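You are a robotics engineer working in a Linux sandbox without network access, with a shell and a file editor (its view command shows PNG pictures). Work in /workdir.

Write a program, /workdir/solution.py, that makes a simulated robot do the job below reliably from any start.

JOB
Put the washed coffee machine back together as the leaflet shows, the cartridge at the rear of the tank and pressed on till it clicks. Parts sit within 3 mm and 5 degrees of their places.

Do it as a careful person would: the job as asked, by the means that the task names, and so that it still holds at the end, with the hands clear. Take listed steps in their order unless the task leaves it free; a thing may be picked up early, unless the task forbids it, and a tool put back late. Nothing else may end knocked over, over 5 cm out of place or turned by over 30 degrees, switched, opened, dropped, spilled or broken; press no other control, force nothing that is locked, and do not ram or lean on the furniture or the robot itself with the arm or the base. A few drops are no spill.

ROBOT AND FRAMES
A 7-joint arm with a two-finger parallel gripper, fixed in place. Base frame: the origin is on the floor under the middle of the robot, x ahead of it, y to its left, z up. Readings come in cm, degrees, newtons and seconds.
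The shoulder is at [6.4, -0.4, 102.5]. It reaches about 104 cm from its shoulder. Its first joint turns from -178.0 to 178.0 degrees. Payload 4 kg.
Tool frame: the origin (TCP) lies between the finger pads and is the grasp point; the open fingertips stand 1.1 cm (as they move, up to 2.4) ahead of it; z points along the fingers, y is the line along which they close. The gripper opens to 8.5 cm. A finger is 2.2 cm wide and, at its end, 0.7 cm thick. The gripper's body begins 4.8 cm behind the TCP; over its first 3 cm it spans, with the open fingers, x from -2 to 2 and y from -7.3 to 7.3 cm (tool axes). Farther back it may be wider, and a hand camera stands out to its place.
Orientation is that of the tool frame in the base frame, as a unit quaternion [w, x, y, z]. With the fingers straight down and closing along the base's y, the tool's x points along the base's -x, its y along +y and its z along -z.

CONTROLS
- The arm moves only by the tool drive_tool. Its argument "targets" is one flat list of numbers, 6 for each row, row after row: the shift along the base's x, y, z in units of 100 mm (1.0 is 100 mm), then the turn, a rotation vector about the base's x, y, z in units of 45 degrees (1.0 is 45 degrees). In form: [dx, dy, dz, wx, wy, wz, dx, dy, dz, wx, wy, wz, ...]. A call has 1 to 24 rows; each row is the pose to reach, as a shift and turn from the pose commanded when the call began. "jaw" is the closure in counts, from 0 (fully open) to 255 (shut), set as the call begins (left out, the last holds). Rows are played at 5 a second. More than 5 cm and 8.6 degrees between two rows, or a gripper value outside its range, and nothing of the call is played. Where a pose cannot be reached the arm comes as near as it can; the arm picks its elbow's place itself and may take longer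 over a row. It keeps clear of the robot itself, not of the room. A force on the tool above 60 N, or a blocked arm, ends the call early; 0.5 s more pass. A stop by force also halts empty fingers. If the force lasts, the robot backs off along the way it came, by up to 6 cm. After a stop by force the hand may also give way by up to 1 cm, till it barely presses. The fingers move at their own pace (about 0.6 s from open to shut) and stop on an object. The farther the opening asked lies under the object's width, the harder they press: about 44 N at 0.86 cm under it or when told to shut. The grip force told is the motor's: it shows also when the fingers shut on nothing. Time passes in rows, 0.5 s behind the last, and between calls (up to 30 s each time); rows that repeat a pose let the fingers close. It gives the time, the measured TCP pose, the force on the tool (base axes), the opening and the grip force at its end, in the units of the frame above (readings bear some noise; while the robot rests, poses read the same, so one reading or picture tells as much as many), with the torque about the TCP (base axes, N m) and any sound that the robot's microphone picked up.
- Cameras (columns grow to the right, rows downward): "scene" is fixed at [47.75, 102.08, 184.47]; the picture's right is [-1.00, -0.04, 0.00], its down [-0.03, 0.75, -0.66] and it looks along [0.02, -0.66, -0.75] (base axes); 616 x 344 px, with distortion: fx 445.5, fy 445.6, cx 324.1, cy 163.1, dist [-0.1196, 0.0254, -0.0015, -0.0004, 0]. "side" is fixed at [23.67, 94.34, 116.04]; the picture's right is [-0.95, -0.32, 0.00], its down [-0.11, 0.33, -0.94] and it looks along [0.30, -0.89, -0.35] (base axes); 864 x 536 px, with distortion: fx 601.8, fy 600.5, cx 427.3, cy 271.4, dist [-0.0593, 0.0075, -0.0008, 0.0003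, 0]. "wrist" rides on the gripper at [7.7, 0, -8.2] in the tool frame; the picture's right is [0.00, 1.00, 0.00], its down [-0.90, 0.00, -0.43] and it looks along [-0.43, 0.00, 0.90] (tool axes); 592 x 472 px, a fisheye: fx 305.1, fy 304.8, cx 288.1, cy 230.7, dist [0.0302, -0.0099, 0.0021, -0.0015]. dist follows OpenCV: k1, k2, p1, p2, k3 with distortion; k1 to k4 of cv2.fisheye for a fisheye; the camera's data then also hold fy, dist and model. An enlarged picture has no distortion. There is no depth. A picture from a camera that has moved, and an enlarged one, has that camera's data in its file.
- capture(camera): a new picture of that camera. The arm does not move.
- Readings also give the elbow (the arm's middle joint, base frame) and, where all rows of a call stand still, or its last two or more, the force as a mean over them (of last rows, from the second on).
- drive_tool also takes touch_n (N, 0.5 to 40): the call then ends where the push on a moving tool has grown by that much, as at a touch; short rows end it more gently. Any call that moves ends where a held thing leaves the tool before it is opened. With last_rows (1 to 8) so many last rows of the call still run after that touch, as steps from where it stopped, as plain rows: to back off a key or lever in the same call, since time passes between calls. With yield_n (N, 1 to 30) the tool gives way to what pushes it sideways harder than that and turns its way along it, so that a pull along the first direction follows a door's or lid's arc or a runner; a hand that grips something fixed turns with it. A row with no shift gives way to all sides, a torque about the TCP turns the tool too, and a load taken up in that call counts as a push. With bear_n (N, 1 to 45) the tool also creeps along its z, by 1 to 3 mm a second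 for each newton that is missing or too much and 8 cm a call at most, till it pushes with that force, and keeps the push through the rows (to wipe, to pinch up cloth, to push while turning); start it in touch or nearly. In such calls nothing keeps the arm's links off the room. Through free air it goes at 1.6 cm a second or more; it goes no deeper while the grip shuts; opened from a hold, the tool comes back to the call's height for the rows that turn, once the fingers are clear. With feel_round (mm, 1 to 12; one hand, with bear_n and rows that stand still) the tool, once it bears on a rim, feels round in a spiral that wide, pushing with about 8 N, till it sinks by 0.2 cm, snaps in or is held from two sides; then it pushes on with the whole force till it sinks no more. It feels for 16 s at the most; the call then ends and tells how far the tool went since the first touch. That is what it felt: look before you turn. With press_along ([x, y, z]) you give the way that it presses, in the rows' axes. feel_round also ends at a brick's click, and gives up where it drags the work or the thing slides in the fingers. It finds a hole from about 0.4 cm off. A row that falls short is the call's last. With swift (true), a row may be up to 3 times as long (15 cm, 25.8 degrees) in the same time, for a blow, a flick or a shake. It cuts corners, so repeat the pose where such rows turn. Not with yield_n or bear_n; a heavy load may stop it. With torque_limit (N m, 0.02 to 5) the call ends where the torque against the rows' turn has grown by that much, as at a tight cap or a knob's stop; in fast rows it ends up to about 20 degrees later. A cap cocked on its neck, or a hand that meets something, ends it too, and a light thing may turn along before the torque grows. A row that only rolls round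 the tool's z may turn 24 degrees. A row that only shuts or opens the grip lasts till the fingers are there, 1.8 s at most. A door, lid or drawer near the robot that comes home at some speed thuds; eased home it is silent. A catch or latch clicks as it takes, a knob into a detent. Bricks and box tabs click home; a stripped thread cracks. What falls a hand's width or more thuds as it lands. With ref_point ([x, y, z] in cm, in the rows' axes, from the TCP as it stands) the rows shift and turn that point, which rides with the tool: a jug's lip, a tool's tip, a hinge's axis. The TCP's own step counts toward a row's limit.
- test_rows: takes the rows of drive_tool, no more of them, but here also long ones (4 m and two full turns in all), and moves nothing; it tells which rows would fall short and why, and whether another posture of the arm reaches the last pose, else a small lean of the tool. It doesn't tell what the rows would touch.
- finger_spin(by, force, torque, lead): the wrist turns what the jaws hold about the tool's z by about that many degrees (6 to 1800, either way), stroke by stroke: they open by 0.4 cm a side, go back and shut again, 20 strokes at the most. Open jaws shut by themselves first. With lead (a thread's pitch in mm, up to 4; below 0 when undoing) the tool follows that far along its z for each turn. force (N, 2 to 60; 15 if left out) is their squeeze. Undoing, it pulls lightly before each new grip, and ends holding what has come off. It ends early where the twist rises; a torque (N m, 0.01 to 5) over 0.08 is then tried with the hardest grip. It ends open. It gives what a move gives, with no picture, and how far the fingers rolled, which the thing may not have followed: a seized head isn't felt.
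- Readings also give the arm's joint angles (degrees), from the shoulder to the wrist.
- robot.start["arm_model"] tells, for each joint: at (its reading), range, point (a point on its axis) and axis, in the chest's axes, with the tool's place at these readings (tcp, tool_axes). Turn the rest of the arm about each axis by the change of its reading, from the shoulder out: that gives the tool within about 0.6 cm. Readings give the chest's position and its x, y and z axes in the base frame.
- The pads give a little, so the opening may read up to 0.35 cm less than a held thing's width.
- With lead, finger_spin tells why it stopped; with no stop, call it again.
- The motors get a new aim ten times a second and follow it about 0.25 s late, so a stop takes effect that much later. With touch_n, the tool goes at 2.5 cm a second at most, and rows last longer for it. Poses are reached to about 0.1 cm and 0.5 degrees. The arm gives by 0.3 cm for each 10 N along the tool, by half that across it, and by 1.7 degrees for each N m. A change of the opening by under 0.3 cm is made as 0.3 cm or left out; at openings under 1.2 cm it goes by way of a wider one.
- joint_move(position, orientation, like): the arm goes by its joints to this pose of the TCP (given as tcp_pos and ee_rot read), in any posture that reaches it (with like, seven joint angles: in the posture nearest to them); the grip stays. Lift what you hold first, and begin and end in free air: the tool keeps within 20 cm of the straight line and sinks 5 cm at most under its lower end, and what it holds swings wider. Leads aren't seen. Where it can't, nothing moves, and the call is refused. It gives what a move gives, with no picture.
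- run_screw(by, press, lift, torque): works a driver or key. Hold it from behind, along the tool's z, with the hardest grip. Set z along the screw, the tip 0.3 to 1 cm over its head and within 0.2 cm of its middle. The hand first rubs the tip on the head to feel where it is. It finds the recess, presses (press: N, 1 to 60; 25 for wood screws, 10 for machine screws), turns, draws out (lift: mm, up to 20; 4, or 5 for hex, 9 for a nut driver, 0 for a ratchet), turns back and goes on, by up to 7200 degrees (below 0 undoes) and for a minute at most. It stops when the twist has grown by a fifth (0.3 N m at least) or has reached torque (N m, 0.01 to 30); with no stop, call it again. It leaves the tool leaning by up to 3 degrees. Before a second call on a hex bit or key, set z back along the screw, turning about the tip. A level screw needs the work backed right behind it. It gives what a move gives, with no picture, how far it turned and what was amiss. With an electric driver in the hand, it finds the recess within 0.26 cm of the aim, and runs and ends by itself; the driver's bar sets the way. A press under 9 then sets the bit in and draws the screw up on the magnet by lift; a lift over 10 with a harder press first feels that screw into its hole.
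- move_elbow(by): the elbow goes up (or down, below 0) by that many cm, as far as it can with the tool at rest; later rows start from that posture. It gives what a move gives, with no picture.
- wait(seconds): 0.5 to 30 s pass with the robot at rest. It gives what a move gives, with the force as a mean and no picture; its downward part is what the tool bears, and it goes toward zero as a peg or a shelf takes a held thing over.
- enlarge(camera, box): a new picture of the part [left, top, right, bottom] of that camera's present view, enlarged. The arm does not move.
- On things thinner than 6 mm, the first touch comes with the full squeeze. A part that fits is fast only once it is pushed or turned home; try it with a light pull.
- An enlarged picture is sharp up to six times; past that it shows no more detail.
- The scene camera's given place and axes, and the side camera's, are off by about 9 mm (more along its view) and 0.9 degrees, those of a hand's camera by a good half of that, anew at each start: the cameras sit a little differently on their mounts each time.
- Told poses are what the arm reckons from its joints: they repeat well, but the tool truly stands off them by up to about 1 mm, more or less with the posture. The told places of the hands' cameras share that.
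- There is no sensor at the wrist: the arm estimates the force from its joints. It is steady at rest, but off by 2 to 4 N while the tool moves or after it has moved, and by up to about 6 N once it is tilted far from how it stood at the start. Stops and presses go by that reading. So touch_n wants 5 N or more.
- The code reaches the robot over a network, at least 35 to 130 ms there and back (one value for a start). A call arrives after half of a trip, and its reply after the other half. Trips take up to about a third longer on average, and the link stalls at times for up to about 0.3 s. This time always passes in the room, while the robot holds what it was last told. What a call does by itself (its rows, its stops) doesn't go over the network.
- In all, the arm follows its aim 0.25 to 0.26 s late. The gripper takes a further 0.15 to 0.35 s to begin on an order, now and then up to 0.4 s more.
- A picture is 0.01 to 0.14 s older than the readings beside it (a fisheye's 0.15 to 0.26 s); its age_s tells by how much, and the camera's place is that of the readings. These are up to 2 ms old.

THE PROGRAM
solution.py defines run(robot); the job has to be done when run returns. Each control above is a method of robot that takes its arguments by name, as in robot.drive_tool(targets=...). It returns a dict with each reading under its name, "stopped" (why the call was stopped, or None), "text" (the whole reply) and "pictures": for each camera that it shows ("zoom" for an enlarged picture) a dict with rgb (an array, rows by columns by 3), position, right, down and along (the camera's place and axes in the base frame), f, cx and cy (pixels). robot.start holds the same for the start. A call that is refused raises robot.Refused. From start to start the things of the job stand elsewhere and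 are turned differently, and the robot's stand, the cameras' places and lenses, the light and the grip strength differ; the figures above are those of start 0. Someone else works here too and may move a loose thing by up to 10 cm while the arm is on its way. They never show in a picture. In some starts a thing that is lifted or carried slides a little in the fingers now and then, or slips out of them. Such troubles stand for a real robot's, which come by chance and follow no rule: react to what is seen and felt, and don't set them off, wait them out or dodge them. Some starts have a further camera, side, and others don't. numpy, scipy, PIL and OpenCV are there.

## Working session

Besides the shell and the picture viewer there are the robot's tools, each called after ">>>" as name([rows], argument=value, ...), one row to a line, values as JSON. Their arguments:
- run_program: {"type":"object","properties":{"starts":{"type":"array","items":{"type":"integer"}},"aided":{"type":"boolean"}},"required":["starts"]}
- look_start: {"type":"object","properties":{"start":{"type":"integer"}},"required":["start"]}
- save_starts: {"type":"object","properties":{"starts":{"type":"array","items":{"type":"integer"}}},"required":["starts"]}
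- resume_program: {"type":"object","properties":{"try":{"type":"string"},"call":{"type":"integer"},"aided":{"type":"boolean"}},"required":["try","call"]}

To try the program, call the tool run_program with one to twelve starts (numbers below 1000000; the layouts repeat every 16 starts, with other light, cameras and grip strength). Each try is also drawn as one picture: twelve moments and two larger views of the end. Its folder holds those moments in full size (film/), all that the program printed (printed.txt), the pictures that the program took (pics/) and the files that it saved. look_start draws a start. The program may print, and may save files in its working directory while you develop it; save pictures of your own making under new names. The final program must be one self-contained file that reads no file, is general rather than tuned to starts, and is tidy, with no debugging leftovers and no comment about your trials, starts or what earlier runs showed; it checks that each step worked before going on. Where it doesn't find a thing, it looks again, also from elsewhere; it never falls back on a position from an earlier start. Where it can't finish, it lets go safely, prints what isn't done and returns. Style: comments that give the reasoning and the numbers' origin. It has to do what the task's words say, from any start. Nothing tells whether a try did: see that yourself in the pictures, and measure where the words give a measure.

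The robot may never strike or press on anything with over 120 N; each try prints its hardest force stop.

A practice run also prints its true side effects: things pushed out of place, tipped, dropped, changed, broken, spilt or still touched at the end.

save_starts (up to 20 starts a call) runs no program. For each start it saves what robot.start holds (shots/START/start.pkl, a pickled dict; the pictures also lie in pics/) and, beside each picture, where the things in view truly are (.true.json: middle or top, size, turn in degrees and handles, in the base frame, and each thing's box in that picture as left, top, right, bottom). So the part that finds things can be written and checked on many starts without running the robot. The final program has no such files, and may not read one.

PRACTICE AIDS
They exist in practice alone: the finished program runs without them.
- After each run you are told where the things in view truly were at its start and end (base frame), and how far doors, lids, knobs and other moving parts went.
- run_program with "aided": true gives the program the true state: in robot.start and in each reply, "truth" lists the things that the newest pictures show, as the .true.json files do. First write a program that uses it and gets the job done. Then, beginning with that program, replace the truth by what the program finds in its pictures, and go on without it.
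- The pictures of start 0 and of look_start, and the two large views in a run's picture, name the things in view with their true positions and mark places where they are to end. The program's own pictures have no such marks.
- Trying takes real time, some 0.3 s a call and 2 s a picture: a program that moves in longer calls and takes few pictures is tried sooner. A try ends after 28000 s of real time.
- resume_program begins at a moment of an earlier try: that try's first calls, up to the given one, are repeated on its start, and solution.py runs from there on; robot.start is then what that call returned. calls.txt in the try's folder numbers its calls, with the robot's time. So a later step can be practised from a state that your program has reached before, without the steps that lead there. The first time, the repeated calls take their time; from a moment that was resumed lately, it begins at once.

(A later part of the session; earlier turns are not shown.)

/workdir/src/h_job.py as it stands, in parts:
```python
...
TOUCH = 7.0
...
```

>>> run_program(starts=[2,5], aided=true)

```text
start 2: the program ran to its end; ended at 182 s after 125 calls; force stops 0; side effects: none; picture: runs/011_start2/film.png
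truly, at the start (base frame, cm): coffee machine middle [55.3, 1.0, 82.5], turned -75.0 degrees; water tank middle [75.4, 14.0, 79.0], turned -128.0 degrees; riser pipe middle [46.8, 35.7, 80.2], turned -102.0 degrees; tank lid middle [70.0, 25.4, 75.2], turned -94.0 degrees; coffee jug middle [60.9, -26.1, 78.0], turned -105.0 degrees; jug lid middle [63.7, -40.3, 75.1], turned -98.0 degrees; mixing tube middle [45.4, 28.8, 78.6], turned -102.0 degrees; basket bracket middle [38.0, -12.1, 75.4], turned -90.0 degrees; filter basket middle [36.0, -26.7, 77.0], turned 63.0 degrees; mesh filter middle [48.2, -21.9, 76.3], turned -85.0 degrees; basket lid middle [45.7, -44.0, 75.8], turned 172.0 degrees; outlet arm middle [37.3, 5.0, 75.2], turned 130.0 degrees; coffee scoop middle [33.7, 38.7, 74.9], turned 60.0 degrees; filter cartridge middle [52.8, 51.3, 75.3], turned -121.0 degrees; leaflet middle [82.5, -21.2, 87.3], turned -86.0 degrees
truly, at the end (base frame, cm): coffee machine middle [55.3, 1.0, 82.5], turned -75.0 degrees; water tank middle [75.4, 14.0, 79.0], turned -128.0 degrees; riser pipe middle [46.8, 35.7, 80.2], turned -102.0 degrees; tank lid middle [70.0, 25.4, 75.2], turned -94.0 degrees; coffee jug middle [60.9, -26.1, 78.0], turned -105.0 degrees; jug lid middle [63.7, -40.3, 75.1], turned -98.0 degrees; mixing tube middle [45.4, 28.8, 78.6], turned -102.0 degrees; basket bracket middle [38.0, -12.1, 75.4], turned -90.0 degrees; filter basket middle [36.0, -26.7, 77.0], turned 63.0 degrees; mesh filter middle [48.2, -21.9, 76.3], turned -85.0 degrees; basket lid middle [45.7, -44.0, 75.8], turned 172.0 degrees; outlet arm middle [37.3, 5.0, 75.2], turned 130.0 degrees; coffee scoop middle [33.7, 38.7, 74.9], turned 60.0 degrees; filter cartridge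 middle [52.8, 51.3, 75.3], turned -121.0 degrees
truly, parts that move: microwave start button slides from 0 (shut) to 2 (open) mm: -0 at the start, -0 to -0 on the way, -0 at the end
Traceback (most recent call last):
  File "solution.py", line 2002, in run
    _run(SPY)
    ~~~~^^^^^
  File "solution.py", line 1884, in run
    job.assemble(name)
    ~~~~~~~~~~~~^^^^^^
  File "solution.py", line 1863, in assemble
    self.find_lost()
    ~~~~~~~~~~~~~~^^
  File "solution.py", line 1667, in find_lost
    raise Missing(f'the {name} is nowhere to be seen')
<run_path>.Missing: the tube is nowhere to be seen

calls 125 time 182.1 cpu 35

start 5: the program ran to its end; ended at 426 s after 248 calls; force stops 0; side effects: cm cartridge is still touched; picture: runs/011_start5/film.png
truly, at the start (base frame, cm): coffee machine middle [54.5, 1.5, 82.5], turned -90.0 degrees; water tank middle [61.8, 20.2, 79.0], turned 82.0 degrees; riser pipe middle [36.3, 34.7, 80.2], turned -93.0 degrees; tank lid middle [68.9, 32.3, 75.2], turned 2.0 degrees; coffee jug middle [62.4, -20.2, 78.0], turned -93.0 degrees; jug lid middle [62.5, -33.7, 75.1], turned -101.0 degrees; mixing tube middle [36.0, 27.7, 78.6], turned -93.0 degrees; basket bracket middle [41.3, -12.5, 75.4], turned -87.0 degrees; filter basket middle [37.2, -38.5, 77.0], turned 11.0 degrees; mesh filter middle [67.1, -47.3, 76.3], turned -128.0 degrees; basket lid middle [49.9, -28.6, 75.8], turned -77.0 degrees; outlet arm middle [37.9, 6.5, 75.2], turned -15.0 degrees; coffee scoop middle [66.6, 3.0, 74.9], turned 23.0 degrees; filter cartridge middle [46.9, 23.0, 75.3], turned 79.0 degrees; drying block middle [36.0, 27.7, 75.6], turned -93.0 degrees
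truly, at the end (base frame, cm): coffee machine middle [54.5, 1.5, 82.5], turned -90.0 degrees; water tank middle [54.6, 9.9, 90.0], turned -90.0 degrees; riser pipe middle [36.3, 34.7, 80.2], turned -93.0 degrees; tank lid middle [68.9, 32.3, 75.2], turned 2.0 degrees; coffee jug middle [62.4, -20.2, 78.0], turned -93.0 degrees; jug lid middle [62.5, -33.7, 75.1], turned -101.0 degrees; mixing tube middle [36.0, 27.7, 78.6], turned -93.0 degrees; basket bracket middle [41.3, -12.5, 75.4], turned -87.0 degrees; filter basket middle [37.2, -38.5, 77.0], turned 11.0 degrees; mesh filter middle [67.1, -47.3, 76.3], turned -128.0 degrees; basket lid middle [49.9, -28.6, 75.8], turned -77.0 degrees; outlet arm middle [37.9, 6.5, 75.2], turned -15.0 degrees; coffee scoop middle [66.6, 3.0, 74.9], turned 23.0 degrees; filter cartridge middle [91.5, 9.9, 162.3], turned -16.0 degrees
truly, parts that move: microwave start button slides from 0 (shut) to 2 (open) mm: -0 at the start, -0 to -0 on the way, -0 at the end
tank: the tank stops 0.7 cm over its seat
tank: the tank stops 0.6 cm over its seat
tank: the tank stops 0.7 cm over its seat
cartridge: the arm was stopped on its way: out of reach
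cartridge: the arm was stopped on its way: out of reach
cartridge: the arm was stopped on its way: out of reach
cartridge: the arm was stopped on its way: out of reach
cartridge: the arm was stopped on its way: out of reach
cartridge: the arm was stopped on its way: out of reach
un
    job.assemble(name)
    ~~~~~~~~~~~~^^^^^^
  File "solution.py", line 1865, in assemble
    self.put(name)
    ~~~~~~~~^^^^^^
  File "solution.py", line 1950, in g
    try: r = f(self, *a, **kw)
             ~^^^^^^^^^^^^^^^^
  File "solution.py", line 1785, in put
    self.travel(tool_at(hover), watch=[station.base or 'machine'])
    ~~~~~~~~~~~^^^^^^^^^^^^^^^^^^^^^^^^^^^^^^^^^^^^^^^^^^^^^^^^^^^
  File "solution.py", line 1950, in g
    try: r = f(self, *a, **kw)
             ~^^^^^^^^^^^^^^^^
  File "solution.py", line 1424, in travel
    raise Trouble(f'the arm was stopped on its way: {arm.stopped or "out of reach"}')
<run_path>.Trouble: the arm was stopped on its way: out of reach

calls 248 time 426.2 cpu 33
```

```bash
cd /workdir; grep -v '^\[.*\] *\. ' runs/011_start2/log.txt | cut -c1-200 | head -120
```

```text
[   0    0.0] > survey
[   0    0.0]  > travel
[   4    7.6]  view 4
[   4    7.6]  > travel
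[   7   10.5]  view 7
[   7   10.5]  > travel
[  10   13.6]  view 10
[  10   13.6]  > travel
[  13   16.8]  view 13
[  13   16.8]  > travel
[  16   20.1]  view 16
[  16   20.1]  > travel
[  19   24.8]  view 19
[  19   24.8]  > find leaflet
[  19   24.8]   fit leaflet sup 0.31 n 1764 moved [1.63 0.5  0.01] [ 0.16  0.04 -3.11]
[  19   24.8]   fit leaflet sup 0.55 n 2193 moved [ 1.51  0.11 -0.01] [-0.01 -0.27  3.75]
[  19   24.8]   fit leaflet sup 0.53 n 156 moved [-0.11  0.11 -0.  ] [ 0.01 -0.09 -7.5 ]
[  19   24.8]   fit leaflet sup 0.12 n 2239 moved [-0.98  0.58 -0.  ] [-0.08  0.19  0.46]
[  19   24.8]   fit leaflet sup 0.51 n 161 moved [ 0.25 -0.06 -0.  ] [ 0.01 -0.06 -5.57]
[  19   24.8]   fit leaflet sup 0.23 n 3130 moved [-1.29 -1.87  0.  ] [-0.05  0.12  0.54]
[  19   24.8]   fit leaflet sup 0.28 n 2828 moved [-0.27 -1.16 -0.  ] [-0.07 -0.11 -5.67]
[  19   24.8]   fit leaflet sup 0.24 n 3021 moved [1.79 0.37 0.  ] [ 0.07  0.02 -1.63]
[  19   24.8]   fit leaflet sup 0.30 n 3022 moved [ 0.29 -1.65 -0.  ] [ 0.06  0.15 -3.51]
[  19   24.8]   fit leaflet sup 0.21 n 1289 moved [ 0.06 -0.42 -0.  ] [ 0.07 -0.05  0.24]
[  19   24.8]   fit leaflet sup 0.23 n 3095 moved [0.35 0.58 0.  ] [-0.03  0.15 -4.45]
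[  19   24.8]   fit leaflet sup 0.29 n 3211 moved [-1.02  0.76 -0.  ] [-0.19  0.06 -0.68]
[  19   24.8]  < find False  (1.6s)
[  19   24.8]  > find machine
[  19   24.8]   fit machine sup 0.80 n 1766 moved [-0.66 -0.67  0.03] [ 0.13  0.09 -7.62]
[  19   24.8]   fit machine sup 0.36 n 1778 moved [ 1.15  0.52 -0.  ] [-0.01 -0.01 -0.59]
[  19   24.8]   fit machine sup 0.80 n 1769 moved [ 1.56 -0.33  0.03] [0.14 0.06 7.37]
[  19   24.8]   fit machine sup 0.40 n 1781 moved [-0.91  0.32  0.  ] [-0.18  0.02 -0.51]
[  19   24.8]  < find True machine: d[-0.    0.16 -0.1 ] yaw -0.1 tilt 0.2/0 (0.9s)
[  19   24.8]  > travel
[  22   30.0]  view 22
[  22   30.0]  > find leaflet
[  22   30.0]   fit leaflet sup 0.27 n 677 moved [ 0.67 -0.74 -0.  ] [-0.05  0.08  9.48]
[  22   30.0]  < find False  (0.1s)
[  22   30.0]  > travel
[  25   33.4]  view 25
[  25   33.4]  > travel
[  28   37.9]  view 28
[  28   37.9]  > find leaflet
[  28   37.9]   fit leaflet sup 0.22 n 1659 moved [-2.47  0.45  0.  ] [-0.    0.06  6.18]
[  28   37.9]   fit leaflet sup 0.24 n 1637 moved [ 0.51  0.9  -0.  ] [-0.12 -0.08 -1.17]
[  28   37.9]  < find False  (0.3s)
[  28   37.9]  > travel
[  31   42.1]  view 31
[  31   42.1]  > travel
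[  34   45.3]  view 34
[  34   45.3]  > travel
[  37   48.4]  view 37
[  37   48.4]  > travel
[  40   51.5]  view 40
[  40   51.5]  > travel
[  43   54.7]  view 43
[  43   54.7]  > travel
[  46   59.2]  view 46
[  46   59.2]  > find leaflet
[  46   59.2]   fit leaflet sup 0.36 n 1636 moved [-0.15 -1.02 -0.  ] [-0.05 -0.16  6.81]
[  46   59.2]   fit leaflet sup 0.13 n 2316 moved [-1.38  0.07 -0.  ] [-0.05 -0.17 -0.72]
[  46   59.2]   fit leaflet sup 0.36 n 1898 moved [ 2.75 -2.15 -0.  ] [ 0.14 -0.1  -5.69]
[  46   59.2]   fit leaflet sup 0.53 n 158 moved [-0.09 -0.05 -0.  ] [ 0.   -0.09 -0.26]
[  46   59.2]   fit leaflet sup 0.52 n 160 moved [1.24 0.09 0.  ] [-0.    0.    1.99]
[  46   59.2]   fit leaflet sup 0.22 n 3029 moved [-0.92 -0.42  0.  ] [ 0.16  0.07 -2.67]
[  46   59.2]   fit leaflet sup 0.18 n 2884 moved [ 0.97 -1.12  0.  ] [ 0.11 -0.03  2.55]
[  46   59.2]   fit leaflet sup 0.17 n 2348 moved [ 0.57 -0.62  0.  ] [ 0.06 -0.09  3.  ]
[  46   59.2]   fit leaflet sup 0.20 n 3109 moved [ 0.61 -0.61 -0.  ] [-0.01 -0.13 -3.33]
[  46   59.2]   fit leaflet sup 0.21 n 3340 moved [ 0.65 -0.35 -0.01] [-0.1  -0.18 -1.07]
[  46   59.2]   fit leaflet sup 0.28 n 3116 moved [-0.23 -0.58 -0.  ] [-0.04 -0.33 -3.93]
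[  46   59.2]   fit leaflet sup 0.17 n 2455 moved [-0.36  1.89  0.  ] [ 0.13  0.08 -4.  ]
[  46   59.2]  < find False  (1.8s)
[  46   59.2]  > travel
[  49   65.0]  view 49
[  49   65.0]  > travel
[  52   68.1]  view 52
[  52   68.1]  > travel
[  55   71.0]  view 55
[  55   71.0]  > travel
[  58   74.0]  view 58
[  58   74.0]  > travel
[  61   77.3]  view 61
[  61   77.3]  > travel
[  64   81.6]  view 64
[  64   81.6]  > find leaflet
[  64   81.6]   fit leaflet sup 0.37 n 3225 moved [ 0.12 -1.62  0.  ] [-0.29 -0.02  8.73]
[  64   81.6]   fit leaflet sup 0.75 n 3250 moved [ 2.77 -2.46  0.04] [-0.06  0.7   3.57]
[  64   81.6]   fit leaflet sup 0.33 n 669 moved [ 0.52  0.99 -0.  ] [-0.05  0.14  2.41]
[  64   81.6]   fit leaflet sup 0.18 n 2110 moved [-0.52 -0.91  0.  ] [0.   0.05 6.19]
[  64   81.6]  < find True  (0.9s)
[  64   81.6]  > calibrate
[  64   81.6]   > travel
[  67   85.7]   view 67
[  67   85.7]   > travel
[  70   89.8]   view 70
[  70   89.8]   > travel
[  73   96.0]   view 73
[  73   96.0]   > travel
[  77  103.9]   view 77
[  77  103.9]   > travel
[  80  107.9]   view 80
[  80  107.9]   fit machine sup 0.88 n 3610 moved [-0.04 -0.31  0.19] [-0.    0.   -0.55]
[  80  107.9]  > find block
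[  80  107.9]   fit block sup 0.69 n 607 moved [ 0.27 -0.58 -0.01] [ 0.02 -0.08  3.59]
[  80  107.9]   fit block sup 0.71 n 285 moved [0.08 0.25 0.  ] [-0.01  0.01 -4.5 ]
[  80  107.9]   fit block sup 0.52 n 220 moved [-0.04  0.51 -0.  ] [-0.01  0.01 -2.07]
[  80  107.9]   fit block sup 0.69 n 607 moved [ 0.42  1.56 -0.01] [ 0.02 -0.08  3.6 ]
[  80  107.9]  < find True  (0.7s)
[  80  107.9]  > find tank
[  80  107.9]   fit tank sup 0.72 n 679 moved [-0.5  -0.13  0.  ] [-0.06 -0.   -0.92]
[  80  107.9]   fit tank sup 0.32 n 725 moved [ 0.26 -0.71 -0.  ] [ 0.01 -0.07  2.13]
[  80  107.9]   fit tank sup 0.26 n 772 moved [-0.5  -0.95 -0.  ] [-0.03  0.01 -2.56]
[  80  107.9]   fit tank sup 0.39 n 705 moved [-0.66 -0.5   0.  ] [-0.07 -0.   -2.23]
[  80  107.9]  < find True tank: d[ 0.13 -0.14 -0.03] yaw -0.4 tilt 0.1/0 (0.9s)
[  80  107.9]  > find cartridge
[  80  107.9]   fit cartridge sup 0.72 n 141 moved [ 0.   -0.08 -0.  ] [ 0.   -0.    0.27]
[  80  107.9]   fit cartridge sup 0.30 n 7 moved [-0.01  0.62 -0.  ] [-0.   -0.   -0.09]
[  80  107.9]   fit cartridge sup 0.20 n 17 moved [ 0.1   1.11 -0.  ] [-0.    0.   -2.82]
[  80  107.9]   fit cartridge sup 0.00 n 0 moved [0. 0. 0.] [0. 0. 0.]
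[  80  107.9]  < find True cartridge: d[ 0.21  0.05 -0.04] yaw 0.0 tilt 90.0/90 (3.0s)
```

```bash
cd /workdir && awk '/> take tank/{p=1} p' runs/011_start5/log.txt | cut -c1-220 | head -90
```

```text
[  39   73.4] > take tank
[  39   73.4]  > next_step
[  39   73.4]  < next_step t[20 c0.7] machine[20 c0.1] grips [ 0.   -0.27  8.45]a0w5.8/c0.3 (0.0s)
[  39   73.4]  > travel
[  40   79.9]   . drive 24  [57.66 20.62 91.36] F [-2.4 -0.4  1.4] w 8.51 q [  6  34 -33  96  45  45  66]  
[  41   82.1]   . drive 8  [59.46 20.7  90.56] F [-3.  -0.2  2.1] w 8.51 q [  2  40 -43  92  53  52 106]  
[  42   83.8]   . move_ 0 {'by': 40} [59.45 20.67 90.54] F [-2.5  0.4  0.2] w 8.51 q [ 16  34 -18  93  33  43 120]  
[  43   85.8]   . drive 5 {'jaw': 51} [59.46 20.66 90.54] F [-2.48  0.38  0.14] w 6.84 q [ 16  34 -18  93  33  43 120]  
[  44   85.8]   view 44
[  44   85.8]   > refit tank
[  44   85.8]    fit tank sup 0.72 n 409 moved [ 0.03 -0.07 -0.03] [-0.07 -0.07 -0.12]
[  44   85.8]   < refit 0.10506481686405322 tank: d[ 0.18  0.14 -0.07] yaw 0.0 tilt 0.3/0 (0.0s)
[  45   87.1]   . drive 3 {'touch_n': 12.0} [59.48 20.78 89.85] F [-2.5 -0.4  1.2] w 6.84 q [ 16  35 -17  93  34  42 120]  
[  46   87.1]  view 46
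[  46   87.1]  > refit tank
[  46   87.1]   fit tank sup 0.76 n 476 moved [ 0.09  0.01 -0.02] [-0.07 -0.07  0.03]
[  46   87.1]  < refit 0.10892989344045993 tank: d[ 0.27  0.15 -0.09] yaw 0.0 tilt 0.3/0 (0.0s)
[  47   90.2]  . drive 12 {'touch_n': 7.0} [60.77 20.5  86.53] F [-3.4  0.   3. ] w 6.8 q [ 16  38 -16  93  36  38 118]  
[  48   90.2]  view 48
[  48   90.2]  > refit tank
[  48   90.2]   fit tank sup 0.72 n 429 moved [-0.06 -0.01 -0.01] [-0.04 -0.04  0.06]
[  48   90.2]  < refit 0.07442516861866784 tank: d[ 0.21  0.14 -0.11] yaw 0.1 tilt 0.4/0 (0.0s)
[  49   92.9]  . drive 10 {'touch_n': 7.0} [61.56 20.4  84.14] F [-3.4 -0.9  2.8] w 6.8 q [ 17  41 -14  93  37  35 117]  
[  50   95.0]  . drive 5 {'jaw': 117} [61.6  20.43 84.16] F [-2.52 -1.25  2.33] w 5.8 q [ 17  41 -14  93  37  36 117]  
[  51   96.4]  . drive 4  [61.61 20.43 85.42] F [-2.3 -0.7  0.3] w 5.8 q [ 17  40 -14  92  35  37 119]  
[  52   96.4]  view 52
[  52   96.4]  > refit_held
[  52   96.4]   fit tank sup 0.67 n 416 moved [ 0.37  0.08 -0.11] [-0.21 -1.09  0.25]
[  52   96.4]  < refit_held 0.6681743773016627 tank: d[ 0.51  0.06 -0.28] yaw 0.2 tilt 1.4/0 (0.0s)
[  52   96.4] < take tank: d[ 0.51  0.06 -0.28] yaw 0.2 tilt 1.4/0; machine: d[-0.07  0.15  0.09] yaw 0.1 tilt 0.1/0 (1.3s)
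[  52   96.4] > put tank
[  52   96.4]  > next_step
[  52   96.4]  < next_step machine[19 c0.1] grips [-0.14  0.02  8.56]a-0w5.8/c0.0 (0.0s)
[  52   96.4]  > travel
[  53  102.0]   . drive 24  [ 56.81  12.63 103.64] F [-0.7 -0.4 -1.3] w 5.8 q [15 38  1 55  1 96 37]  
[  54  104.4]   . drive 9  [ 55.3   10.28 104.94] F [-0.8 -0.5 -0.6] w 5.8 q [ 14  43  12  46 -10 111  -6]  
[  55  104.4]   view 55
[  55  104.4]   > refit machine
[  55  104.4]    fit machine sup 0.85 n 386 moved [ 0.02 -0.   -0.  ] [-0.01 -0.1   0.19]
[  55  104.4]   < refit 0.08124799139385047 machine: d[-0.05  0.15  0.09] yaw 0.2 tilt 0.0/0 (0.0s)
[  56  108.3]   . drive 4 {'touch_n': 12.0} [55.25 10.24 97.49] F [-1.9 -0.8 -0.8] w 5.8 q [ 15  44  12  57 -10  99  -5]  
[  56  108.3]  > line_up tank
[  57  108.3]   view 57
[  57  108.3]   > refit_held
[  57  108.3]    fit tank sup 0.65 n 425 moved [ 0.12  0.22 -0.  ] [ 0.52 -0.87 -0.65]
[  57  108.3]    fit tank sup 0.66 n 427 moved [ 0.69  0.22 -0.08] [ 0.46 -8.85 -0.73]
[  57  108.3]    fit tank sup 0.58 n 419 moved [-0.14  0.26  0.22] [ 0.95  4.34 -0.26]
[  57  108.3]    fit tank sup 0.29 n 432 moved [ 0.29 -0.03  0.07] [-1.42 -1.79 -1.24]
[  57  108.3]    fit tank sup 0.41 n 357 moved [-0.76  0.12 -0.55] [ 0.68  4.15 -1.29]
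[  57  108.3]    fit tank sup 0.64 n 421 moved [0.11 0.23 0.58] [ 0.79 -0.83 -0.57]
[  57  108.3]    fit tank sup 0.52 n 447 moved [0.85 0.19 0.34] [ 1.04 -4.81 -1.32]
[  57  108.3]    fit tank sup 0.65 n 425 moved [-0.47  0.24  0.57] [ 0.96  7.09 -0.42]
[  57  108.3]    fit tank sup 0.28 n 435 moved [0.27 0.06 0.21] [-0.28 -1.94 -2.75]
[  57  108.3]    fit tank sup 0.41 n 359 moved [ 0.51 -0.02  0.09] [ 0.32 -2.2  -1.87]
[  57  108.3]   < refit_held 0.6457148257265325 tank: d[-0.3   0.14 -0.22] yaw -0.3 tilt 1.0/1 (0.3s)
[  57  108.3]   > refit machine
[  57  108.3]    fit machine sup 0.87 n 417 moved [-0.01 -0.03  0.01] [-0.07 -0.03 -0.15]
[  57  108.3]   < refit 0.08044460643836182 machine: d[-0.05  0.12  0.1 ] yaw 0.1 tilt 0.0/0 (0.0s)
[  57  108.3]  < line_up None tank: d[-0.3   0.14 -0.22] yaw -0.3 tilt 1.0/1; machine: d[-0.05  0.12  0.1 ] yaw 0.1 tilt 0.0/0 (0.4s)
[  58  109.9]  . drive 3  [55.28 10.11 97.43] F [-1.2 -1.1 -0.1] w 5.8 q [ 15  45  12  56 -10 100  -5]  
[  58  109.9]  > lower tank
[  59  112.5]   . drive 11 {'touch_n': 7.0} [55.28 10.1  96.03] F [-1.3 -0.3  1.4] w 5.8 q [ 15  45  12  58 -10  97  -4] stopped in row 10: the force on the tool changed by as much as was asked; the commanded pose now li
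[  60  113.9]   . drive 4  [55.22 10.11 96.6 ] F [-1.1 -0.4 -1.9] w 5.8 q [15 45 12 57 -9 98 -4]  
[  61  115.7]   . drive 8 {'touch_n': 7.0} [55.41 10.1  96.04] F [-1.9  0.3  0. ] w 5.8 q [15 46 12 57 -9 97 -4] stopped in row 6: the force on the tool changed by as much as was asked; the commanded pose now lies on the
[  62  117.1]   . drive 4  [55.36 10.09 96.63] F [-2.1 -0.5 -3.2] w 5.8 q [15 45 12 57 -9 98 -4]  
[  63  118.9]   . drive 8 {'touch_n': 7.0} [55.15 10.14 96.02] F [-2.  -0.4  1.7] w 5.8 q [15 45 12 58 -9 97 -4] stopped in row 6: the force on the tool changed by as much as was asked; the commanded pose now lies on the
[  64  120.2]   . drive 4  [55.1  10.13 96.61] F [-1.6  0.4 -1.7] w 5.8 q [15 45 12 57 -9 98 -5]  
[  65  122.0]   . drive 8 {'touch_n': 7.0} [55.29 10.25 96.01] F [-1.8 -1.3  0.8] w 5.8 q [15 45 11 58 -9 97 -5] stopped in row 6: the force on the tool changed by as much as was asked; the commanded pose now lies on the
[  66  123.4]   . drive 4  [55.23 10.24 96.62] F [-0.7 -1.  -2.9] w 5.8 q [15 45 11 57 -9 98 -5]  
[  67  125.1]   . drive 8 {'touch_n': 7.0} [55.26  9.94 96.09] F [-1.1 -1.6  1.4] w 5.8 q [15 45 11 58 -9 98 -4] stopped in row 5: the force on the tool changed by as much as was asked; the commanded pose now lies on the
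[  68  126.5]   . drive 4  [55.23  9.95 96.67] F [-1.  -1.7 -1.6] w 5.8 q [15 45 11 57 -9 98 -4]  
[  69  128.3]   . drive 8 {'touch_n': 7.0} [55.36 10.2  96.01] F [-1.3  0.1  1.5] w 5.8 q [15 45 11 58 -9 97 -5] stopped in row 7: the force on the tool changed by as much as was asked; the commanded pose now lies on the
[  70  129.7]   . drive 4  [55.31 10.22 96.59] F [-1.6 -1.4 -1.9] w 5.8 q [15 45 11 57 -9 98 -5]  
[  71  131.6]   . drive 8 {'touch_n': 7.0} [55.2  10.03 96.  ] F [-2.2 -0.4  1. ] w 5.8 q [15 45 11 58 -9 97 -4] stopped in row 6: the force on the tool changed by as much as was asked; the commanded pose now lies on the
[  72  132.9]   . drive 4  [55.17  9.96 96.62] F [-1.  -0.7 -1. ] w 5.8 q [15 45 11 57 -9 98 -5]  
[  73  134.8]   . drive 8 {'touch_n': 7.0} [55.15 10.21 96.01] F [-2.5 -2.1  0.6] w 5.8 q [15 45 11 58 -9 97 -5] stopped in row 6: the force on the tool changed by as much as was asked; the commanded pose now lies on the
[  74  136.2]   . drive 4  [55.08 10.21 96.65] F [-1.5 -1.6 -2.7] w 5.8 q [15 45 11 57 -9 98 -5]  
[  75  138.0]   . drive 8 {'touch_n': 7.0} [55.44 10.02 95.98] F [-1.4 -2.3  1.3] w 5.8 q [14 45 11 58 -9 97 -4] stopped in row 6: the force on the tool changed by as much as was asked; the commanded pose now lies on the
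[  76  139.3]   . drive 4  [55.4  10.02 96.58] F [-2.6 -1.9 -0.9] w 5.8 q [14 45 11 57 -9 98 -5]  
[  77  141.3]   . drive 8 {'touch_n': 7.0} [55.55 10.12 96.  ] F [-2.1 -1.9  0.3] w 5.8 q [14 46 11 57 -9 97 -5] stopped in row 7: the force on the tool changed by as much as was asked; the commanded pose now lies on the
[  78  142.7]   . drive 4  [55.52 10.13 96.63] F [-1.9 -1.3 -1.1] w 5.8 q [15 46 11 56 -9 99 -5]  
[  79  144.6]   . drive 8 {'touch_n': 7.0} [54.92 10.1  96.01] F [-0.5 -1.4  0.2] w 5.8 q [15 45 11 59 -9 96 -5] stopped in row 7: the force on the tool changed by as much as was asked; the commanded pose now lies on the
[  80  146.0]   . drive 4  [54.95 10.1  96.56] F [-1.1 -1.3 -2.8] w 5.8 q [14 45 11 58 -9 98 -5]  
[  81  147.8]   . drive 8 {'touch_n': 7.0} [55.26 10.28 96.03] F [-1.6 -2.7  0.2] w 5.8 q [15 45 11 58 -9 97 -5] stopped in row 6: the force on the tool changed by as much as was asked; the commanded pose now lies on the
[  82  149.1]   . drive 4  [55.2  10.41 96.6 ] F [-0.4 -1.1 -1.4] w 5.8 q [15 45 11 57 -9 98 -5]  
[  83  151.0]   . drive 8 {'touch_n': 7.0} [55.27  9.76 96.08] F [-1.3  0.  -0.9] w 5.8 q [14 46 11 57 -9 98 -4] stopped in row 6: the force on the tool changed by as much as was asked; the commanded pose now lies on the
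[  84  152.4]   . drive 4  [55.27  9.76 96.66] F [-3.  -0.4 -2.5] w 5.8 q [14 45 11 57 -9 98 -4]  
[  85  154.2]   . drive 8 {'touch_n': 7.0} [55.43 10.31 96.03] F [-1.9 -1.2  1. ] w 5.8 q [15 46 11 57 -8 98 -5] stopped in row 6: the force on the tool changed by as much as was asked; the commanded pose now lies on the
[  86  155.6]   . drive 4  [55.4  10.3  96.65] F [-2.3 -2.2 -2.5] w 5.8 q [15 45 11 56 -8 98 -5]  
[  87  157.4]   . drive 8 {'touch_n': 7.0} [55.03  9.99 96.  ] F [-0.7  0.4 -0.1] w 5.8 q [14 45 10 58 -9 97 -5] stopped in row 6: the force on the tool changed by as much as was asked; the commanded pose now lies on the
```

```bash
cd /workdir && cat > lg <<'EOF'
#!/bin/sh
# lg RUN FROM TO [pattern to drop] : log lines between these calls
awk -v a=$2 -v b=$3 '{n=substr($0,2,4)+0; if (n>=a && n<=b) print}' /workdir/runs/$1*/log.txt | grep -Ev "${4:-^$}" | sed 's/stopped in row \([0-9]*\): the force on the tool changed.*/TOUCH@\1/; s/  */ /g' | cut -c1-${W:-190}
EOF
chmod +x lg; ./lg 011_start5 0 39 'fit |\] +\. |> |view' ; ./lg 011_start2 80 125 'fit (cart|tank|jug|bra|bas|mesh|sco|out)|\] +\. |> |view' | head -60; cd dev; python3 show.py 011_start5 44 46 48 52 55 57
```

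```text
[ 20 30.0] < find True (0.8s)
[ 20 30.0] < find True machine: d[ 0.16 0.13 -0.16] yaw 0.2 tilt 0.2/0 (0.8s)
[ 36 56.5] < find True (0.6s)
[ 36 56.5] < find True tank: d[ 0.14 0.14 -0.01] yaw 0.2 tilt 0.0/0 (0.9s)
[ 36 56.5] < find True cartridge: d[ 0.15 0.13 -0.03] yaw 0.0 tilt 90.0/90 (2.8s)
[ 36 56.5] < find_in_block True pipe: d[0.12 0.42 0.02] yaw 0.0 tilt 0.5/0 (0.0s)
[ 36 56.5] < find True tank lid: d[0.22 0.14 0. ] yaw 0.0 tilt 0.0/0 (1.1s)
[ 36 56.5] < find True jug: d[ 0.09 0.23 -0.03] yaw -0.3 tilt 0.1/0 (0.9s)
[ 36 56.5] < find True jug lid: d[ 0.06 0.11 -0.02] yaw 0.0 tilt 0.0/0 (0.7s)
[ 36 56.5] < find_in_block True tube: d[0.01 0.47 0.03] yaw 0.0 tilt 0.5/0 (0.0s)
[ 36 56.5] < find True bracket: d[ 0.12 0.34 -0.02] yaw 0.1 tilt 0.0/0 (1.0s)
[ 36 56.5] < find True basket: d[ 0.02 0.27 -0.02] yaw 0.0 tilt 0.0/0 (0.3s)
[ 36 56.5] < find True mesh: d[0. 0.08 0.04] yaw 0.0 tilt 0.0/0 (0.4s)
[ 36 56.5] < find True basket lid: d[0.09 0.21 0.03] yaw 0.0 tilt 0.0/0 (0.3s)
[ 36 56.5] < find True scoop: d[ 0.19 0.12 -0.04] yaw -1.0 tilt 89.7/90 (1.4s)
[ 36 56.5] < find True outlet arm: d[-0.13 0.44 -0.02] yaw 179.8 tilt 0.0/0 (0.7s)
[ 36 56.5] < survey mount [-0.25 -0.17 -1.02][-0.73 0.25 -0.1 ] h 73.96 lost [] (15.7s)
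[ 39 73.4] < tell_ends None tank: d[ 0.14 0.21 -0.04] yaw 0.1 tilt 0.2/0 (0.2s)
[ 39 73.4] < next_step t[20 c0.7] machine[20 c0.1] grips [ 0. -0.27 8.45]a0w5.8/c0.3 (0.0s)
 File "solution.py", line 2002, in run
 _run(SPY)
 ~~~~^^^^^
 File "solution.py", line 1884, in run
 job.assemble(name)
 ~~~~~~~~~~~~^^^^^^
 File "solution.py", line 1865, in assemble
 self.put(name)
 ~~~~~~~~^^^^^^
 File "solution.py", line 1950, in g
 try: r = f(self, *a, **kw)
 ~^^^^^^^^^^^^^^^^
 File "solution.py", line 1785, in put
 self.travel(tool_at(hover), watch=[station.base or 'machine'])
 ~~~~~~~~~~~^^^^^^^^^^^^^^^^^^^^^^^^^^^^^^^^^^^^^^^^^^^^^^^^^^^
 File "solution.py", line 1950, in g
 try: r = f(self, *a, **kw)
 ~^^^^^^^^^^^^^^^^
 File "solution.py", line 1424, in travel
 raise Trouble(f'the arm was stopped on its way: {arm.stopped or "out of reach"}')
<run_path>.Trouble: the arm was stopped on its way: out of reach

[ 80 107.9] fit machine sup 0.88 n 3610 moved [-0.04 -0.31 0.19] [-0. 0. -0.55]
[ 80 107.9] fit block sup 0.69 n 607 moved [ 0.27 -0.58 -0.01] [ 0.02 -0.08 3.59]
[ 80 107.9] fit block sup 0.71 n 285 moved [0.08 0.25 0. ] [-0.01 0.01 -4.5 ]
[ 80 107.9] fit block sup 0.52 n 220 moved [-0.04 0.51 -0. ] [-0.01 0.01 -2.07]
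[ 80 107.9] fit block sup 0.69 n 607 moved [ 0.42 1.56 -0.01] [ 0.02 -0.08 3.6 ]
[ 80 107.9] < find True (0.7s)
[ 80 107.9] < find True tank: d[ 0.13 -0.14 -0.03] yaw -0.4 tilt 0.1/0 (0.9s)
[ 80 107.9] < find True cartridge: d[ 0.21 0.05 -0.04] yaw 0.0 tilt 90.0/90 (3.0s)
[ 80 107.9] fit pipe sup 0.39 n 67 moved [-0.1 0.04 -0.01] [-0.2 -0.7 0. ]
[ 80 107.9] fit pipe sup 0.30 n 62 moved [0.19 0.11 0.01] [-0.56 1.31 0. ]
[ 80 107.9] < find_in_block False (0.0s)
[ 80 107.9] fit pipe sup 0.49 n 157 moved [0.55 0.71 0. ] [ 0. 0. -3.22]
[ 80 107.9] fit pipe sup 0.47 n 99 moved [-0.07 -2.05 -0. ] [0. 0. 1.09]
[ 80 107.9] fit pipe sup 0.50 n 157 moved [ 0.43 0.34 -0. ] [0. 0. 1.5]
[ 80 107.9] fit pipe sup 0.46 n 100 moved [ 1.2 -1.71 -0. ] [0. 0. 1.13]
[ 80 107.9] fit pipe sup 0.75 n 44 moved [ 0.65 -2.53 0. ] [ 0. -0. 1.37]
[ 80 107.9] fit pipe sup 0.59 n 166 moved [-0.03 0.98 0. ] [-0. -0. 3.91]
[ 80 107.9] < find True pipe: d[ -7.35 -32.13 -5.64] yaw 0.0 tilt 90.0/0 (1.5s)
[ 80 107.9] < find True tank lid: d[ 0.09 -0.11 -0.02] yaw -0.6 tilt 0.0/0 (0.7s)
[ 80 107.9] < find True jug: d[ 0.22 -0.05 -0.04] yaw 0.2 tilt 0.0/0 (1.0s)
[ 80 107.9] < find True jug lid: d[ 0.11 -0.17 -0.03] yaw 0.0 tilt 0.0/0 (0.7s)
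[ 80 107.9] fit tube sup 0.40 n 105 moved [ 0.04 -0.15 -0.01] [ 1.16 0.13 -0.01]
[ 80 107.9] fit tube sup 0.40 n 106 moved [ 0.12 -0.07 -0.02] [0.42 0.67 0. ]
[ 80 107.9] < find_in_block False (0.0s)
[ 80 107.9] fit tube sup 0.47 n 162 moved [ 1.84 -0.08 -0. ] [ 0. 0. -0.34]
[ 80 107.9] fit tube sup 0.33 n 173 moved [0.26 0.24 0. ] [ 0. -0. -3.08]
[ 80 107.9] fit tube sup 0.42 n 172 moved [ 0.71 -0.11 0. ] [ 0. 0. -4.24]
[ 80 107.9] fit tube sup 0.35 n 6 moved [1.9 0.44 0. ] [-0. 0. 6.96]
[ 80 107.9] fit tube sup 0.36 n 148 moved [-0.04 0.02 0. ] [-0. -0. 0.09]
[ 80 107.9] fit tube sup 0.35 n 116 moved [-0.46 1.77 -0. ] [0. 0. 1.55]
[ 80 107.9] fit tube sup 0.48 n 83 moved [-0.34 0.24 0. ] [0. 0. 0.76]
[ 80 107.9] fit tube sup 0.44 n 85 moved [-0.28 0.08 0. ] [ 0. 0. -2.73]
[ 80 107.9] fit tube sup 0.40 n 8 moved [2.08 0.77 0. ] [-0. 0. 0.75]
[ 80 107.9] fit tube sup 0.65 n 59 moved [ 0.1 -1.56 0. ] [0. 0. 2.87]
[ 80 107.9] fit tube sup 0.36 n 143 moved [-0.53 0.56 -0. ] [-0. 0. 2.03]
[ 80 107.9] fit tube sup 0.42 n 136 moved [ 2.26 0.64 -0. ] [-0. 0.01 -3.11]
[ 80 107.9] < find False (2.1s)
[ 80 107.9] < find True bracket: d[ 0.11 0.02 -0.04] yaw -0.1 tilt 0.0/0 (1.0s)
[ 80 107.9] < find True basket: d[ 0.11 -0.08 -0.03] yaw 0.0 tilt 0.0/0 (0.3s)
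[ 80 107.9] < find True mesh: d[ 0.16 -0.07 0.02] yaw 0.0 tilt 0.0/0 (0.4s)
[ 80 107.9] < find True basket lid: d[ 0.11 -0.09 0.01] yaw 0.0 tilt 0.0/0 (0.3s)
[ 80 107.9] < find True scoop: d[ 0.07 0.07 -0.05] yaw -0.3 tilt 89.8/90 (1.5s)
[ 80 107.9] < find True outlet arm: d[ 0.1 0.03 -0.03] yaw 0.9 tilt 0.0/0 (0.7s)
[ 80 107.9] fit machine sup 0.88 n 5383 moved [-0. 0.01 0.01] [-0.21 -0.08 0.26]
[ 80 107.9] fit leaflet sup 0.81 n 3211 moved [-0.04 -0.44 0.04] [-0.06 0.26 -0.04]
[ 80 107.9] fit block sup 0.55 n 229 moved [0.06 0.04 0.03] [ 0.01 -0.01 0.47]
[ 80 107.9] fit pipe sup 0.66 n 167 moved [-0.37 -0.13 0.03] [-0.01 -0.01 -3.8 ]
[ 80 107.9] fit None sup 0.95 n 442 moved [-0.3 -0.6 -0. ] [-0. 0. 0.07]
[ 80 107.9] < survey mount [0.27 0.26 0.31][0.34 0.04 0.31] h 73.98 lost ['tube'] (24.4s)
[ 83 129.4] fit tube sup 0.00 n 0 moved [0. 0. 0.] [0. 0. 0.]
[ 83 129.4] fit tube sup 0.56 n 14 moved [-0.42 -0.21 -0. ] [ 0. -0. 0.01]
[ 83 129.4] fit tube sup 0.52 n 27 moved [ 0.7 -0.38 -0. ] [ 0. 0. -2.73]
[ 83 129.4] fit tube sup 0.32 n 5 moved [ 1.07 1.04 -0. ] [-0. -0. -2.78]
[ 83 129.4] fit tube sup 0.32 n 44 moved [ 0.13 -0.67 0. ] [ 0.02 0.02 -0.04]
[ 83 129.4] fit tube sup 0.40 n 31 moved [-0.09 -0.06 -0. ] [0.01 0.02 0.24]
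[ 83 129.4] fit tube sup 0.35 n 25 moved [-0.59 0.43 -0. ] [-0. -0. -2.87]
[ 83 129.4] fit tube sup 0.66 n 23 moved [ 0.34 0.77 -0. ] [-0. 0. -0.01]
[ 83 129.4] fit tube sup 0.47 n 21 moved [-1.4 -0.27 -0. ] [-0. 0.02 -0.02]
[ 83 129.4] fit tube sup 0.26 n 32 moved [-1.64 0.13 -0. ] [-0.01 -0. -0.23]
[ 83 129.4] fit tube sup 0.10 n 53 moved [-0.1 -0.37 -0. ] [-0.02 0. 0.09]
```

View /workdir/tmp/a.png

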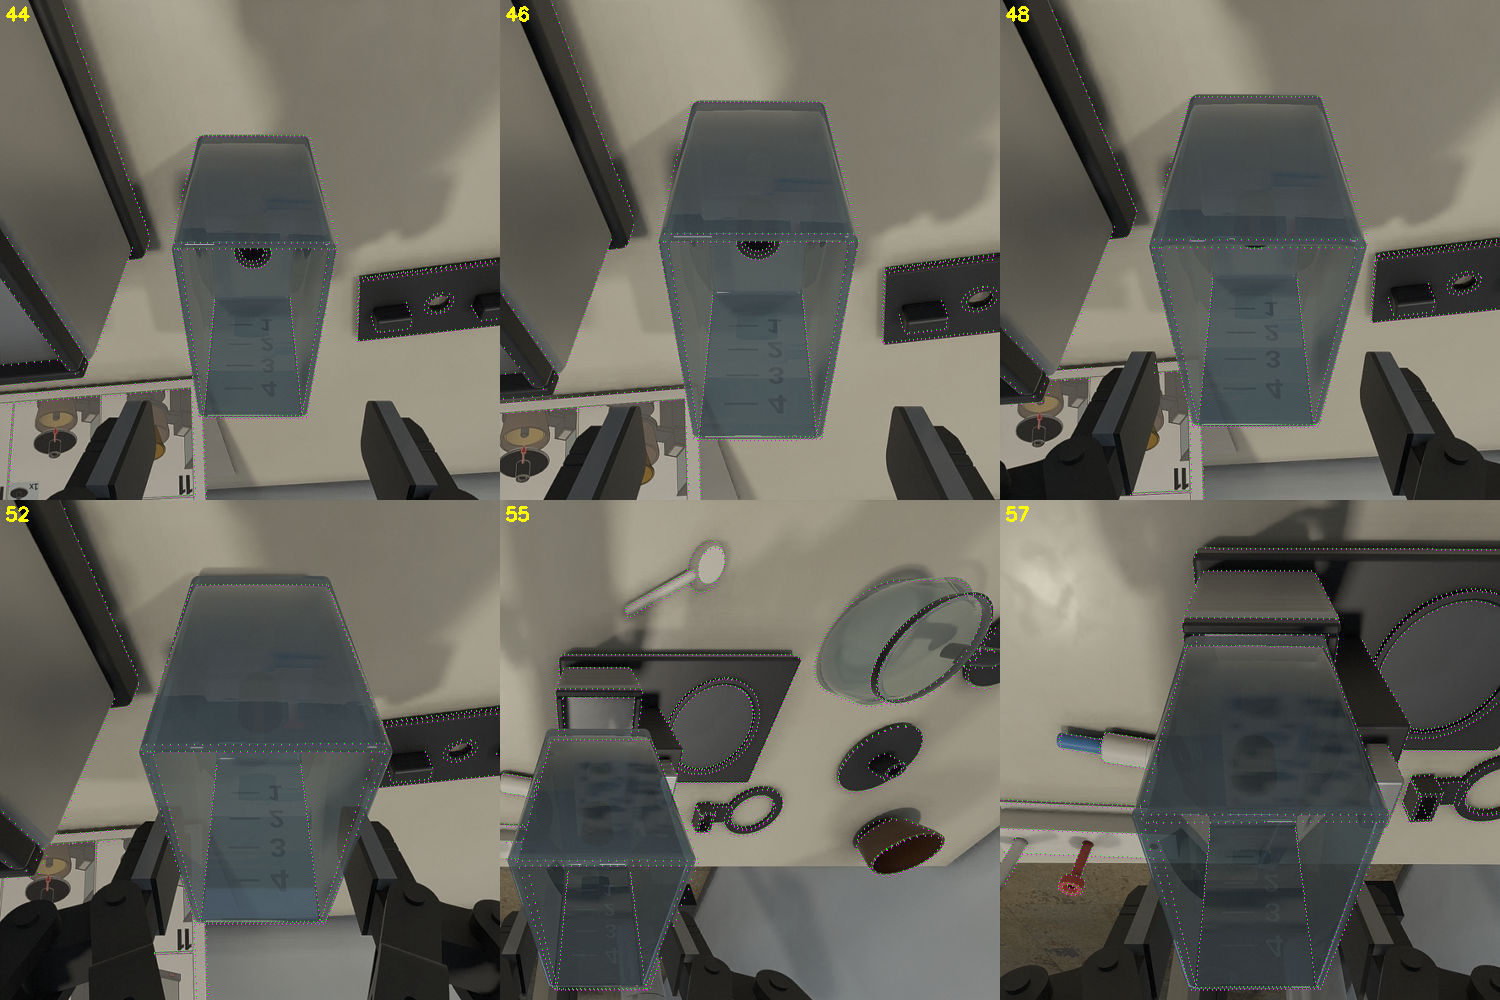

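```bash
cd /workdir && grep -n "take cartridge\|put cartridge\|put tank\|< lower\|<! lower" runs/011_start5/log.txt | cut -c1-150; ./lg 011_start5 196 222 'fit ' | head -70
```

```text
205:[  52   96.4] > put tank
271:[  93  166.3]  <! lower Trouble('the tank stops 0.7 cm over its seat')
273:[  93  166.3] > put tank
329:[ 133  225.6]  <! lower Trouble('the tank stops 0.6 cm over its seat')
331:[ 133  225.6] > put tank
397:[ 175  286.4]  <! lower Trouble('the tank stops 0.7 cm over its seat')
399:[ 175  286.4] > put tank
421:[ 181  292.7]  < lower -0.03008961304908553 (0.0s)
429:[ 184  296.3] < put tank: d[-0.14  0.18 -0.22] yaw -0.0 tilt 0.9/0; machine: d[-0.05  0.13  0.08] yaw 0.1 tilt 0.0/0 (0.2s)
430:[ 184  296.3] > take cartridge
461:[ 196  326.9] < take cartridge: d[0.16 0.14 0.02] yaw 0.0 tilt 90.4/90; machine: d[-0.16  0.09  0.09] yaw -0.8 tilt 0.4/0 (7.3s)
462:[ 196  326.9] > put cartridge
487:[ 202  355.8]  < lower 0.24953536648564523 (0.0s)
491:[ 204  360.0] < put cartridge: d[-0.07 -0.11 -0.99] yaw 0.0 tilt 0.0/0; machine: d[-0.16  0.09  0.09] yaw -0.8 tilt 0.4/0 (2.4s)
492:[ 204  360.0] > take cartridge
529:[ 216  378.1] < take cartridge: d[ 0.01  0.16 -0.18] yaw 0.0 tilt 1.5/0; machine: d[-0.16  0.09  0.09] yaw -0.8 tilt 0.4/0 (0.8s)
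530:[ 216  378.1] > put cartridge
541:[ 221  385.1] > put cartridge
552:[ 226  389.7] > put cartridge
563:[ 231  394.3] > put cartridge
574:[ 236  399.3] > put cartridge
587:[ 243  420.0] > put cartridge
[ 196 326.9] view 196
[ 196 326.9] > refit_held
[ 196 326.9] < refit_held 0.7832520123129656 cartridge: d[0.16 0.14 0.02] yaw 0.0 tilt 90.4/90 (0.0s)
[ 196 326.9] < take cartridge: d[0.16 0.14 0.02] yaw 0.0 tilt 90.4/90; machine: d[-0.16 0.09 0.09] yaw -0.8 tilt 0.4/0 (7.3s)
[ 196 326.9] > put cartridge
[ 196 326.9] > next_step
[ 196 326.9] < next_step t[50 c0.7] t[0 c0.0] machine[0 c1.1] grips [-0.01 -0.07 7.16]a91w1.3/c0.0 [0. 0. 6.1]a90w1.3/c0.0 (2.0s)
[ 196 326.9] > travel
[ 197 334.6] . drive 24 [ 63.09 -12.1 108.19] F [-0.1 -1.1 2.2] w 1.28 q [-15 24 0 72 -7 65 45] 
[ 198 337.4] . drive 11 [ 49.94 -43.33 118.26] F [-1.2 -1.4 3.3] w 1.28 q [-46 11 10 90 -35 37 45] 
[ 199 351.9] . drive 11 {'touch_n': 12.0} [ 50.12 -43.28 83.91] F [-0.9 -0.6 3.8] w 1.28 q [-92 65 -62 116 -35 -34 86] 
[ 199 351.9] > line_up cartridge
[ 200 351.9] view 200
[ 200 351.9] > refit_held
[ 200 351.9] < refit_held 0.6271348092570587 cartridge: d[0.04 0.08 0.25] yaw 0.0 tilt 0.9/0 (0.1s)
[ 200 351.9] < line_up None cartridge: d[0.04 0.08 0.25] yaw 0.0 tilt 0.9/0; tank: d[-0.07 0.14 -0.23] yaw -0.8 tilt 1.2/0 (0.2s)
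[ 201 353.3] . drive 3 [ 50.04 -43.42 83.91] F [-2.2 0.8 4.1] w 1.28 q [-91 64 -62 116 -36 -35 85] 
[ 201 353.3] > lower cartridge
[ 202 355.8] . drive 8 {'touch_n': 7.0} [ 50.13 -43.47 82.94] F [-1. 0.9 5.3] w 1.28 q [-91 66 -61 116 -34 -36 84] TOUCH@8
[ 202 355.8] < lower 0.24953536648564523 (0.0s)
[ 202 355.8] > let_go
[ 203 357.6] . drive 5 {'jaw': 183} [ 50.13 -43.47 82.94] F [-0.91 0.71 4.59] w 2.45 q [-91 66 -61 116 -34 -36 84] 
[ 204 360.0] . drive 9 [ 46.14 -41.12 86.75] F [ 1.1 -0.3 3.5] w 2.45 q [-97 59 -65 124 -36 -35 83] 
[ 204 360.0] < put cartridge: d[-0.07 -0.11 -0.99] yaw 0.0 tilt 0.0/0; machine: d[-0.16 0.09 0.09] yaw -0.8 tilt 0.4/0 (2.4s)
[ 204 360.0] > take cartridge
[ 204 360.0] > next_step
[ 204 360.0] < next_step t[0 c0.0] machine[0 c1.1] grips [0. 0. 6.1]a90w1.3/c0.0 (0.3s)
[ 204 360.0] > travel
[ 205 364.5] . drive 15 [ 51.66 -44.17 90.9 ] F [-2.7 -1.2 -0.5] w 2.45 q [ -62 60 -54 50 -136 -86 173] 
[ 206 365.5] . move_ 0 {'by': 40} [ 51.73 -44.24 90.92] F [-2.5 -1.3 1.6] w 2.45 q [ -60 59 -50 50 -139 -84 175] 
[ 207 367.0] . drive 5 {'jaw': 186} [ 51.72 -44.25 90.92] F [-2.3 -1.14 1.51] w 2.45 q [ -61 59 -50 50 -139 -84 175] 
[ 208 367.0] view 208
[ 209 368.9] . drive 3 {'touch_n': 12.0} [ 51.62 -44.36 88.51] F [-1.5 -0.9 1.5] w 2.45 q [ -61 60 -49 52 -138 -82 174] 
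[ 210 368.9] view 210
[ 211 372.0] . drive 12 {'touch_n': 7.0} [ 51.74 -44.34 84.98] F [-0.9 -0.2 2.7] w 2.45 q [ -62 63 -49 55 -137 -78 171] 
[ 212 372.0] view 212
[ 213 374.7] . drive 10 {'touch_n': 7.0} [ 51.78 -44.4 82.55] F [-0.7 -1.7 2.8] w 2.45 q [ -62 64 -49 57 -136 -74 170] 
[ 214 376.7] . drive 5 {'jaw': 252} [ 51.78 -44.4 82.55] F [-0.68 -1.64 2.73] w 1.28 q [ -62 64 -49 57 -136 -74 170] 
[ 215 378.1] . drive 4 [ 51.88 -44.42 83.77] F [-1.8 -0.9 0.7] w 1.28 q [ -62 64 -49 56 -136 -76 170] 
[ 216 378.1] view 216
[ 216 378.1] > refit_held
[ 216 378.1] < refit_held 0.6265943845587548 cartridge: d[ 0.01 0.16 -0.18] yaw 0.0 tilt 1.5/0 (0.2s)
[ 216 378.1] < take cartridge: d[ 0.01 0.16 -0.18] yaw 0.0 tilt 1.5/0; machine: d[-0.16 0.09 0.09] yaw -0.8 tilt 0.4/0 (0.8s)
[ 216 378.1] > put cartridge
[ 216 378.1] > next_step
[ 216 378.1] < next_step machine[1 c1.3] grips [-0.22 0.09 6.25]a90w1.3/c0.0 (0.1s)
[ 216 378.1] > travel
[ 217 381.4] . drive 24 [ 50.57 -43.12 108.27] F [-1.8 -0.1 0.8] w 1.28 q [ -55 61 -95 24 -99 -118 176] 
[ 218 382.3] . move_ 0 {'by': 40} [ 50.58 -43.07 108.35] F [-1.5 -0.7 0.7] w 1.28 q [ -55 61 -95 24 -99 -118 175] 
[ 219 383.3] . drive 24 [ 50.4 -42.81 109.11] F [-1. 0.4 0.8] w 1.28 q [ -55 60 -95 25 -99 -118 175] 
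[ 220 384.1] . move_ 0 {'by': 40} [ 50.37 -42.83 109.11] F [-1. 0.6 0.6] w 1.28 q [ -55 60 -95 25 -99 -118 175] 
[ 221 385.1] . drive 24 [ 50.19 -42.67 109.82] F [-1.4 -0.4 0.7] w 1.28 q [ -55 59 -92 24 -102 -118 176] 
[ 221 385.1] <! travel Trouble('the arm was stopped on its way: out of reach')
[ 221 385.1] <! put Trouble('the arm was stopped on its way: out of reach')
[ 221 385.1] > put cartridge
[ 221 385.1] > next_step
[ 221 385.1] < next_step machine[1 c1.3] grips [-0.22 0.09 6.25]a90w1.3/c0.0 (0.1s)
[ 221 385.1] > travel
[ 222 386.1] . drive 24 [ 50.09 -42.57 110.53] F [-0.7 -0.8 1.6] w 1.28 q [ -55 58 -92 24 -102 -118 175] 
```

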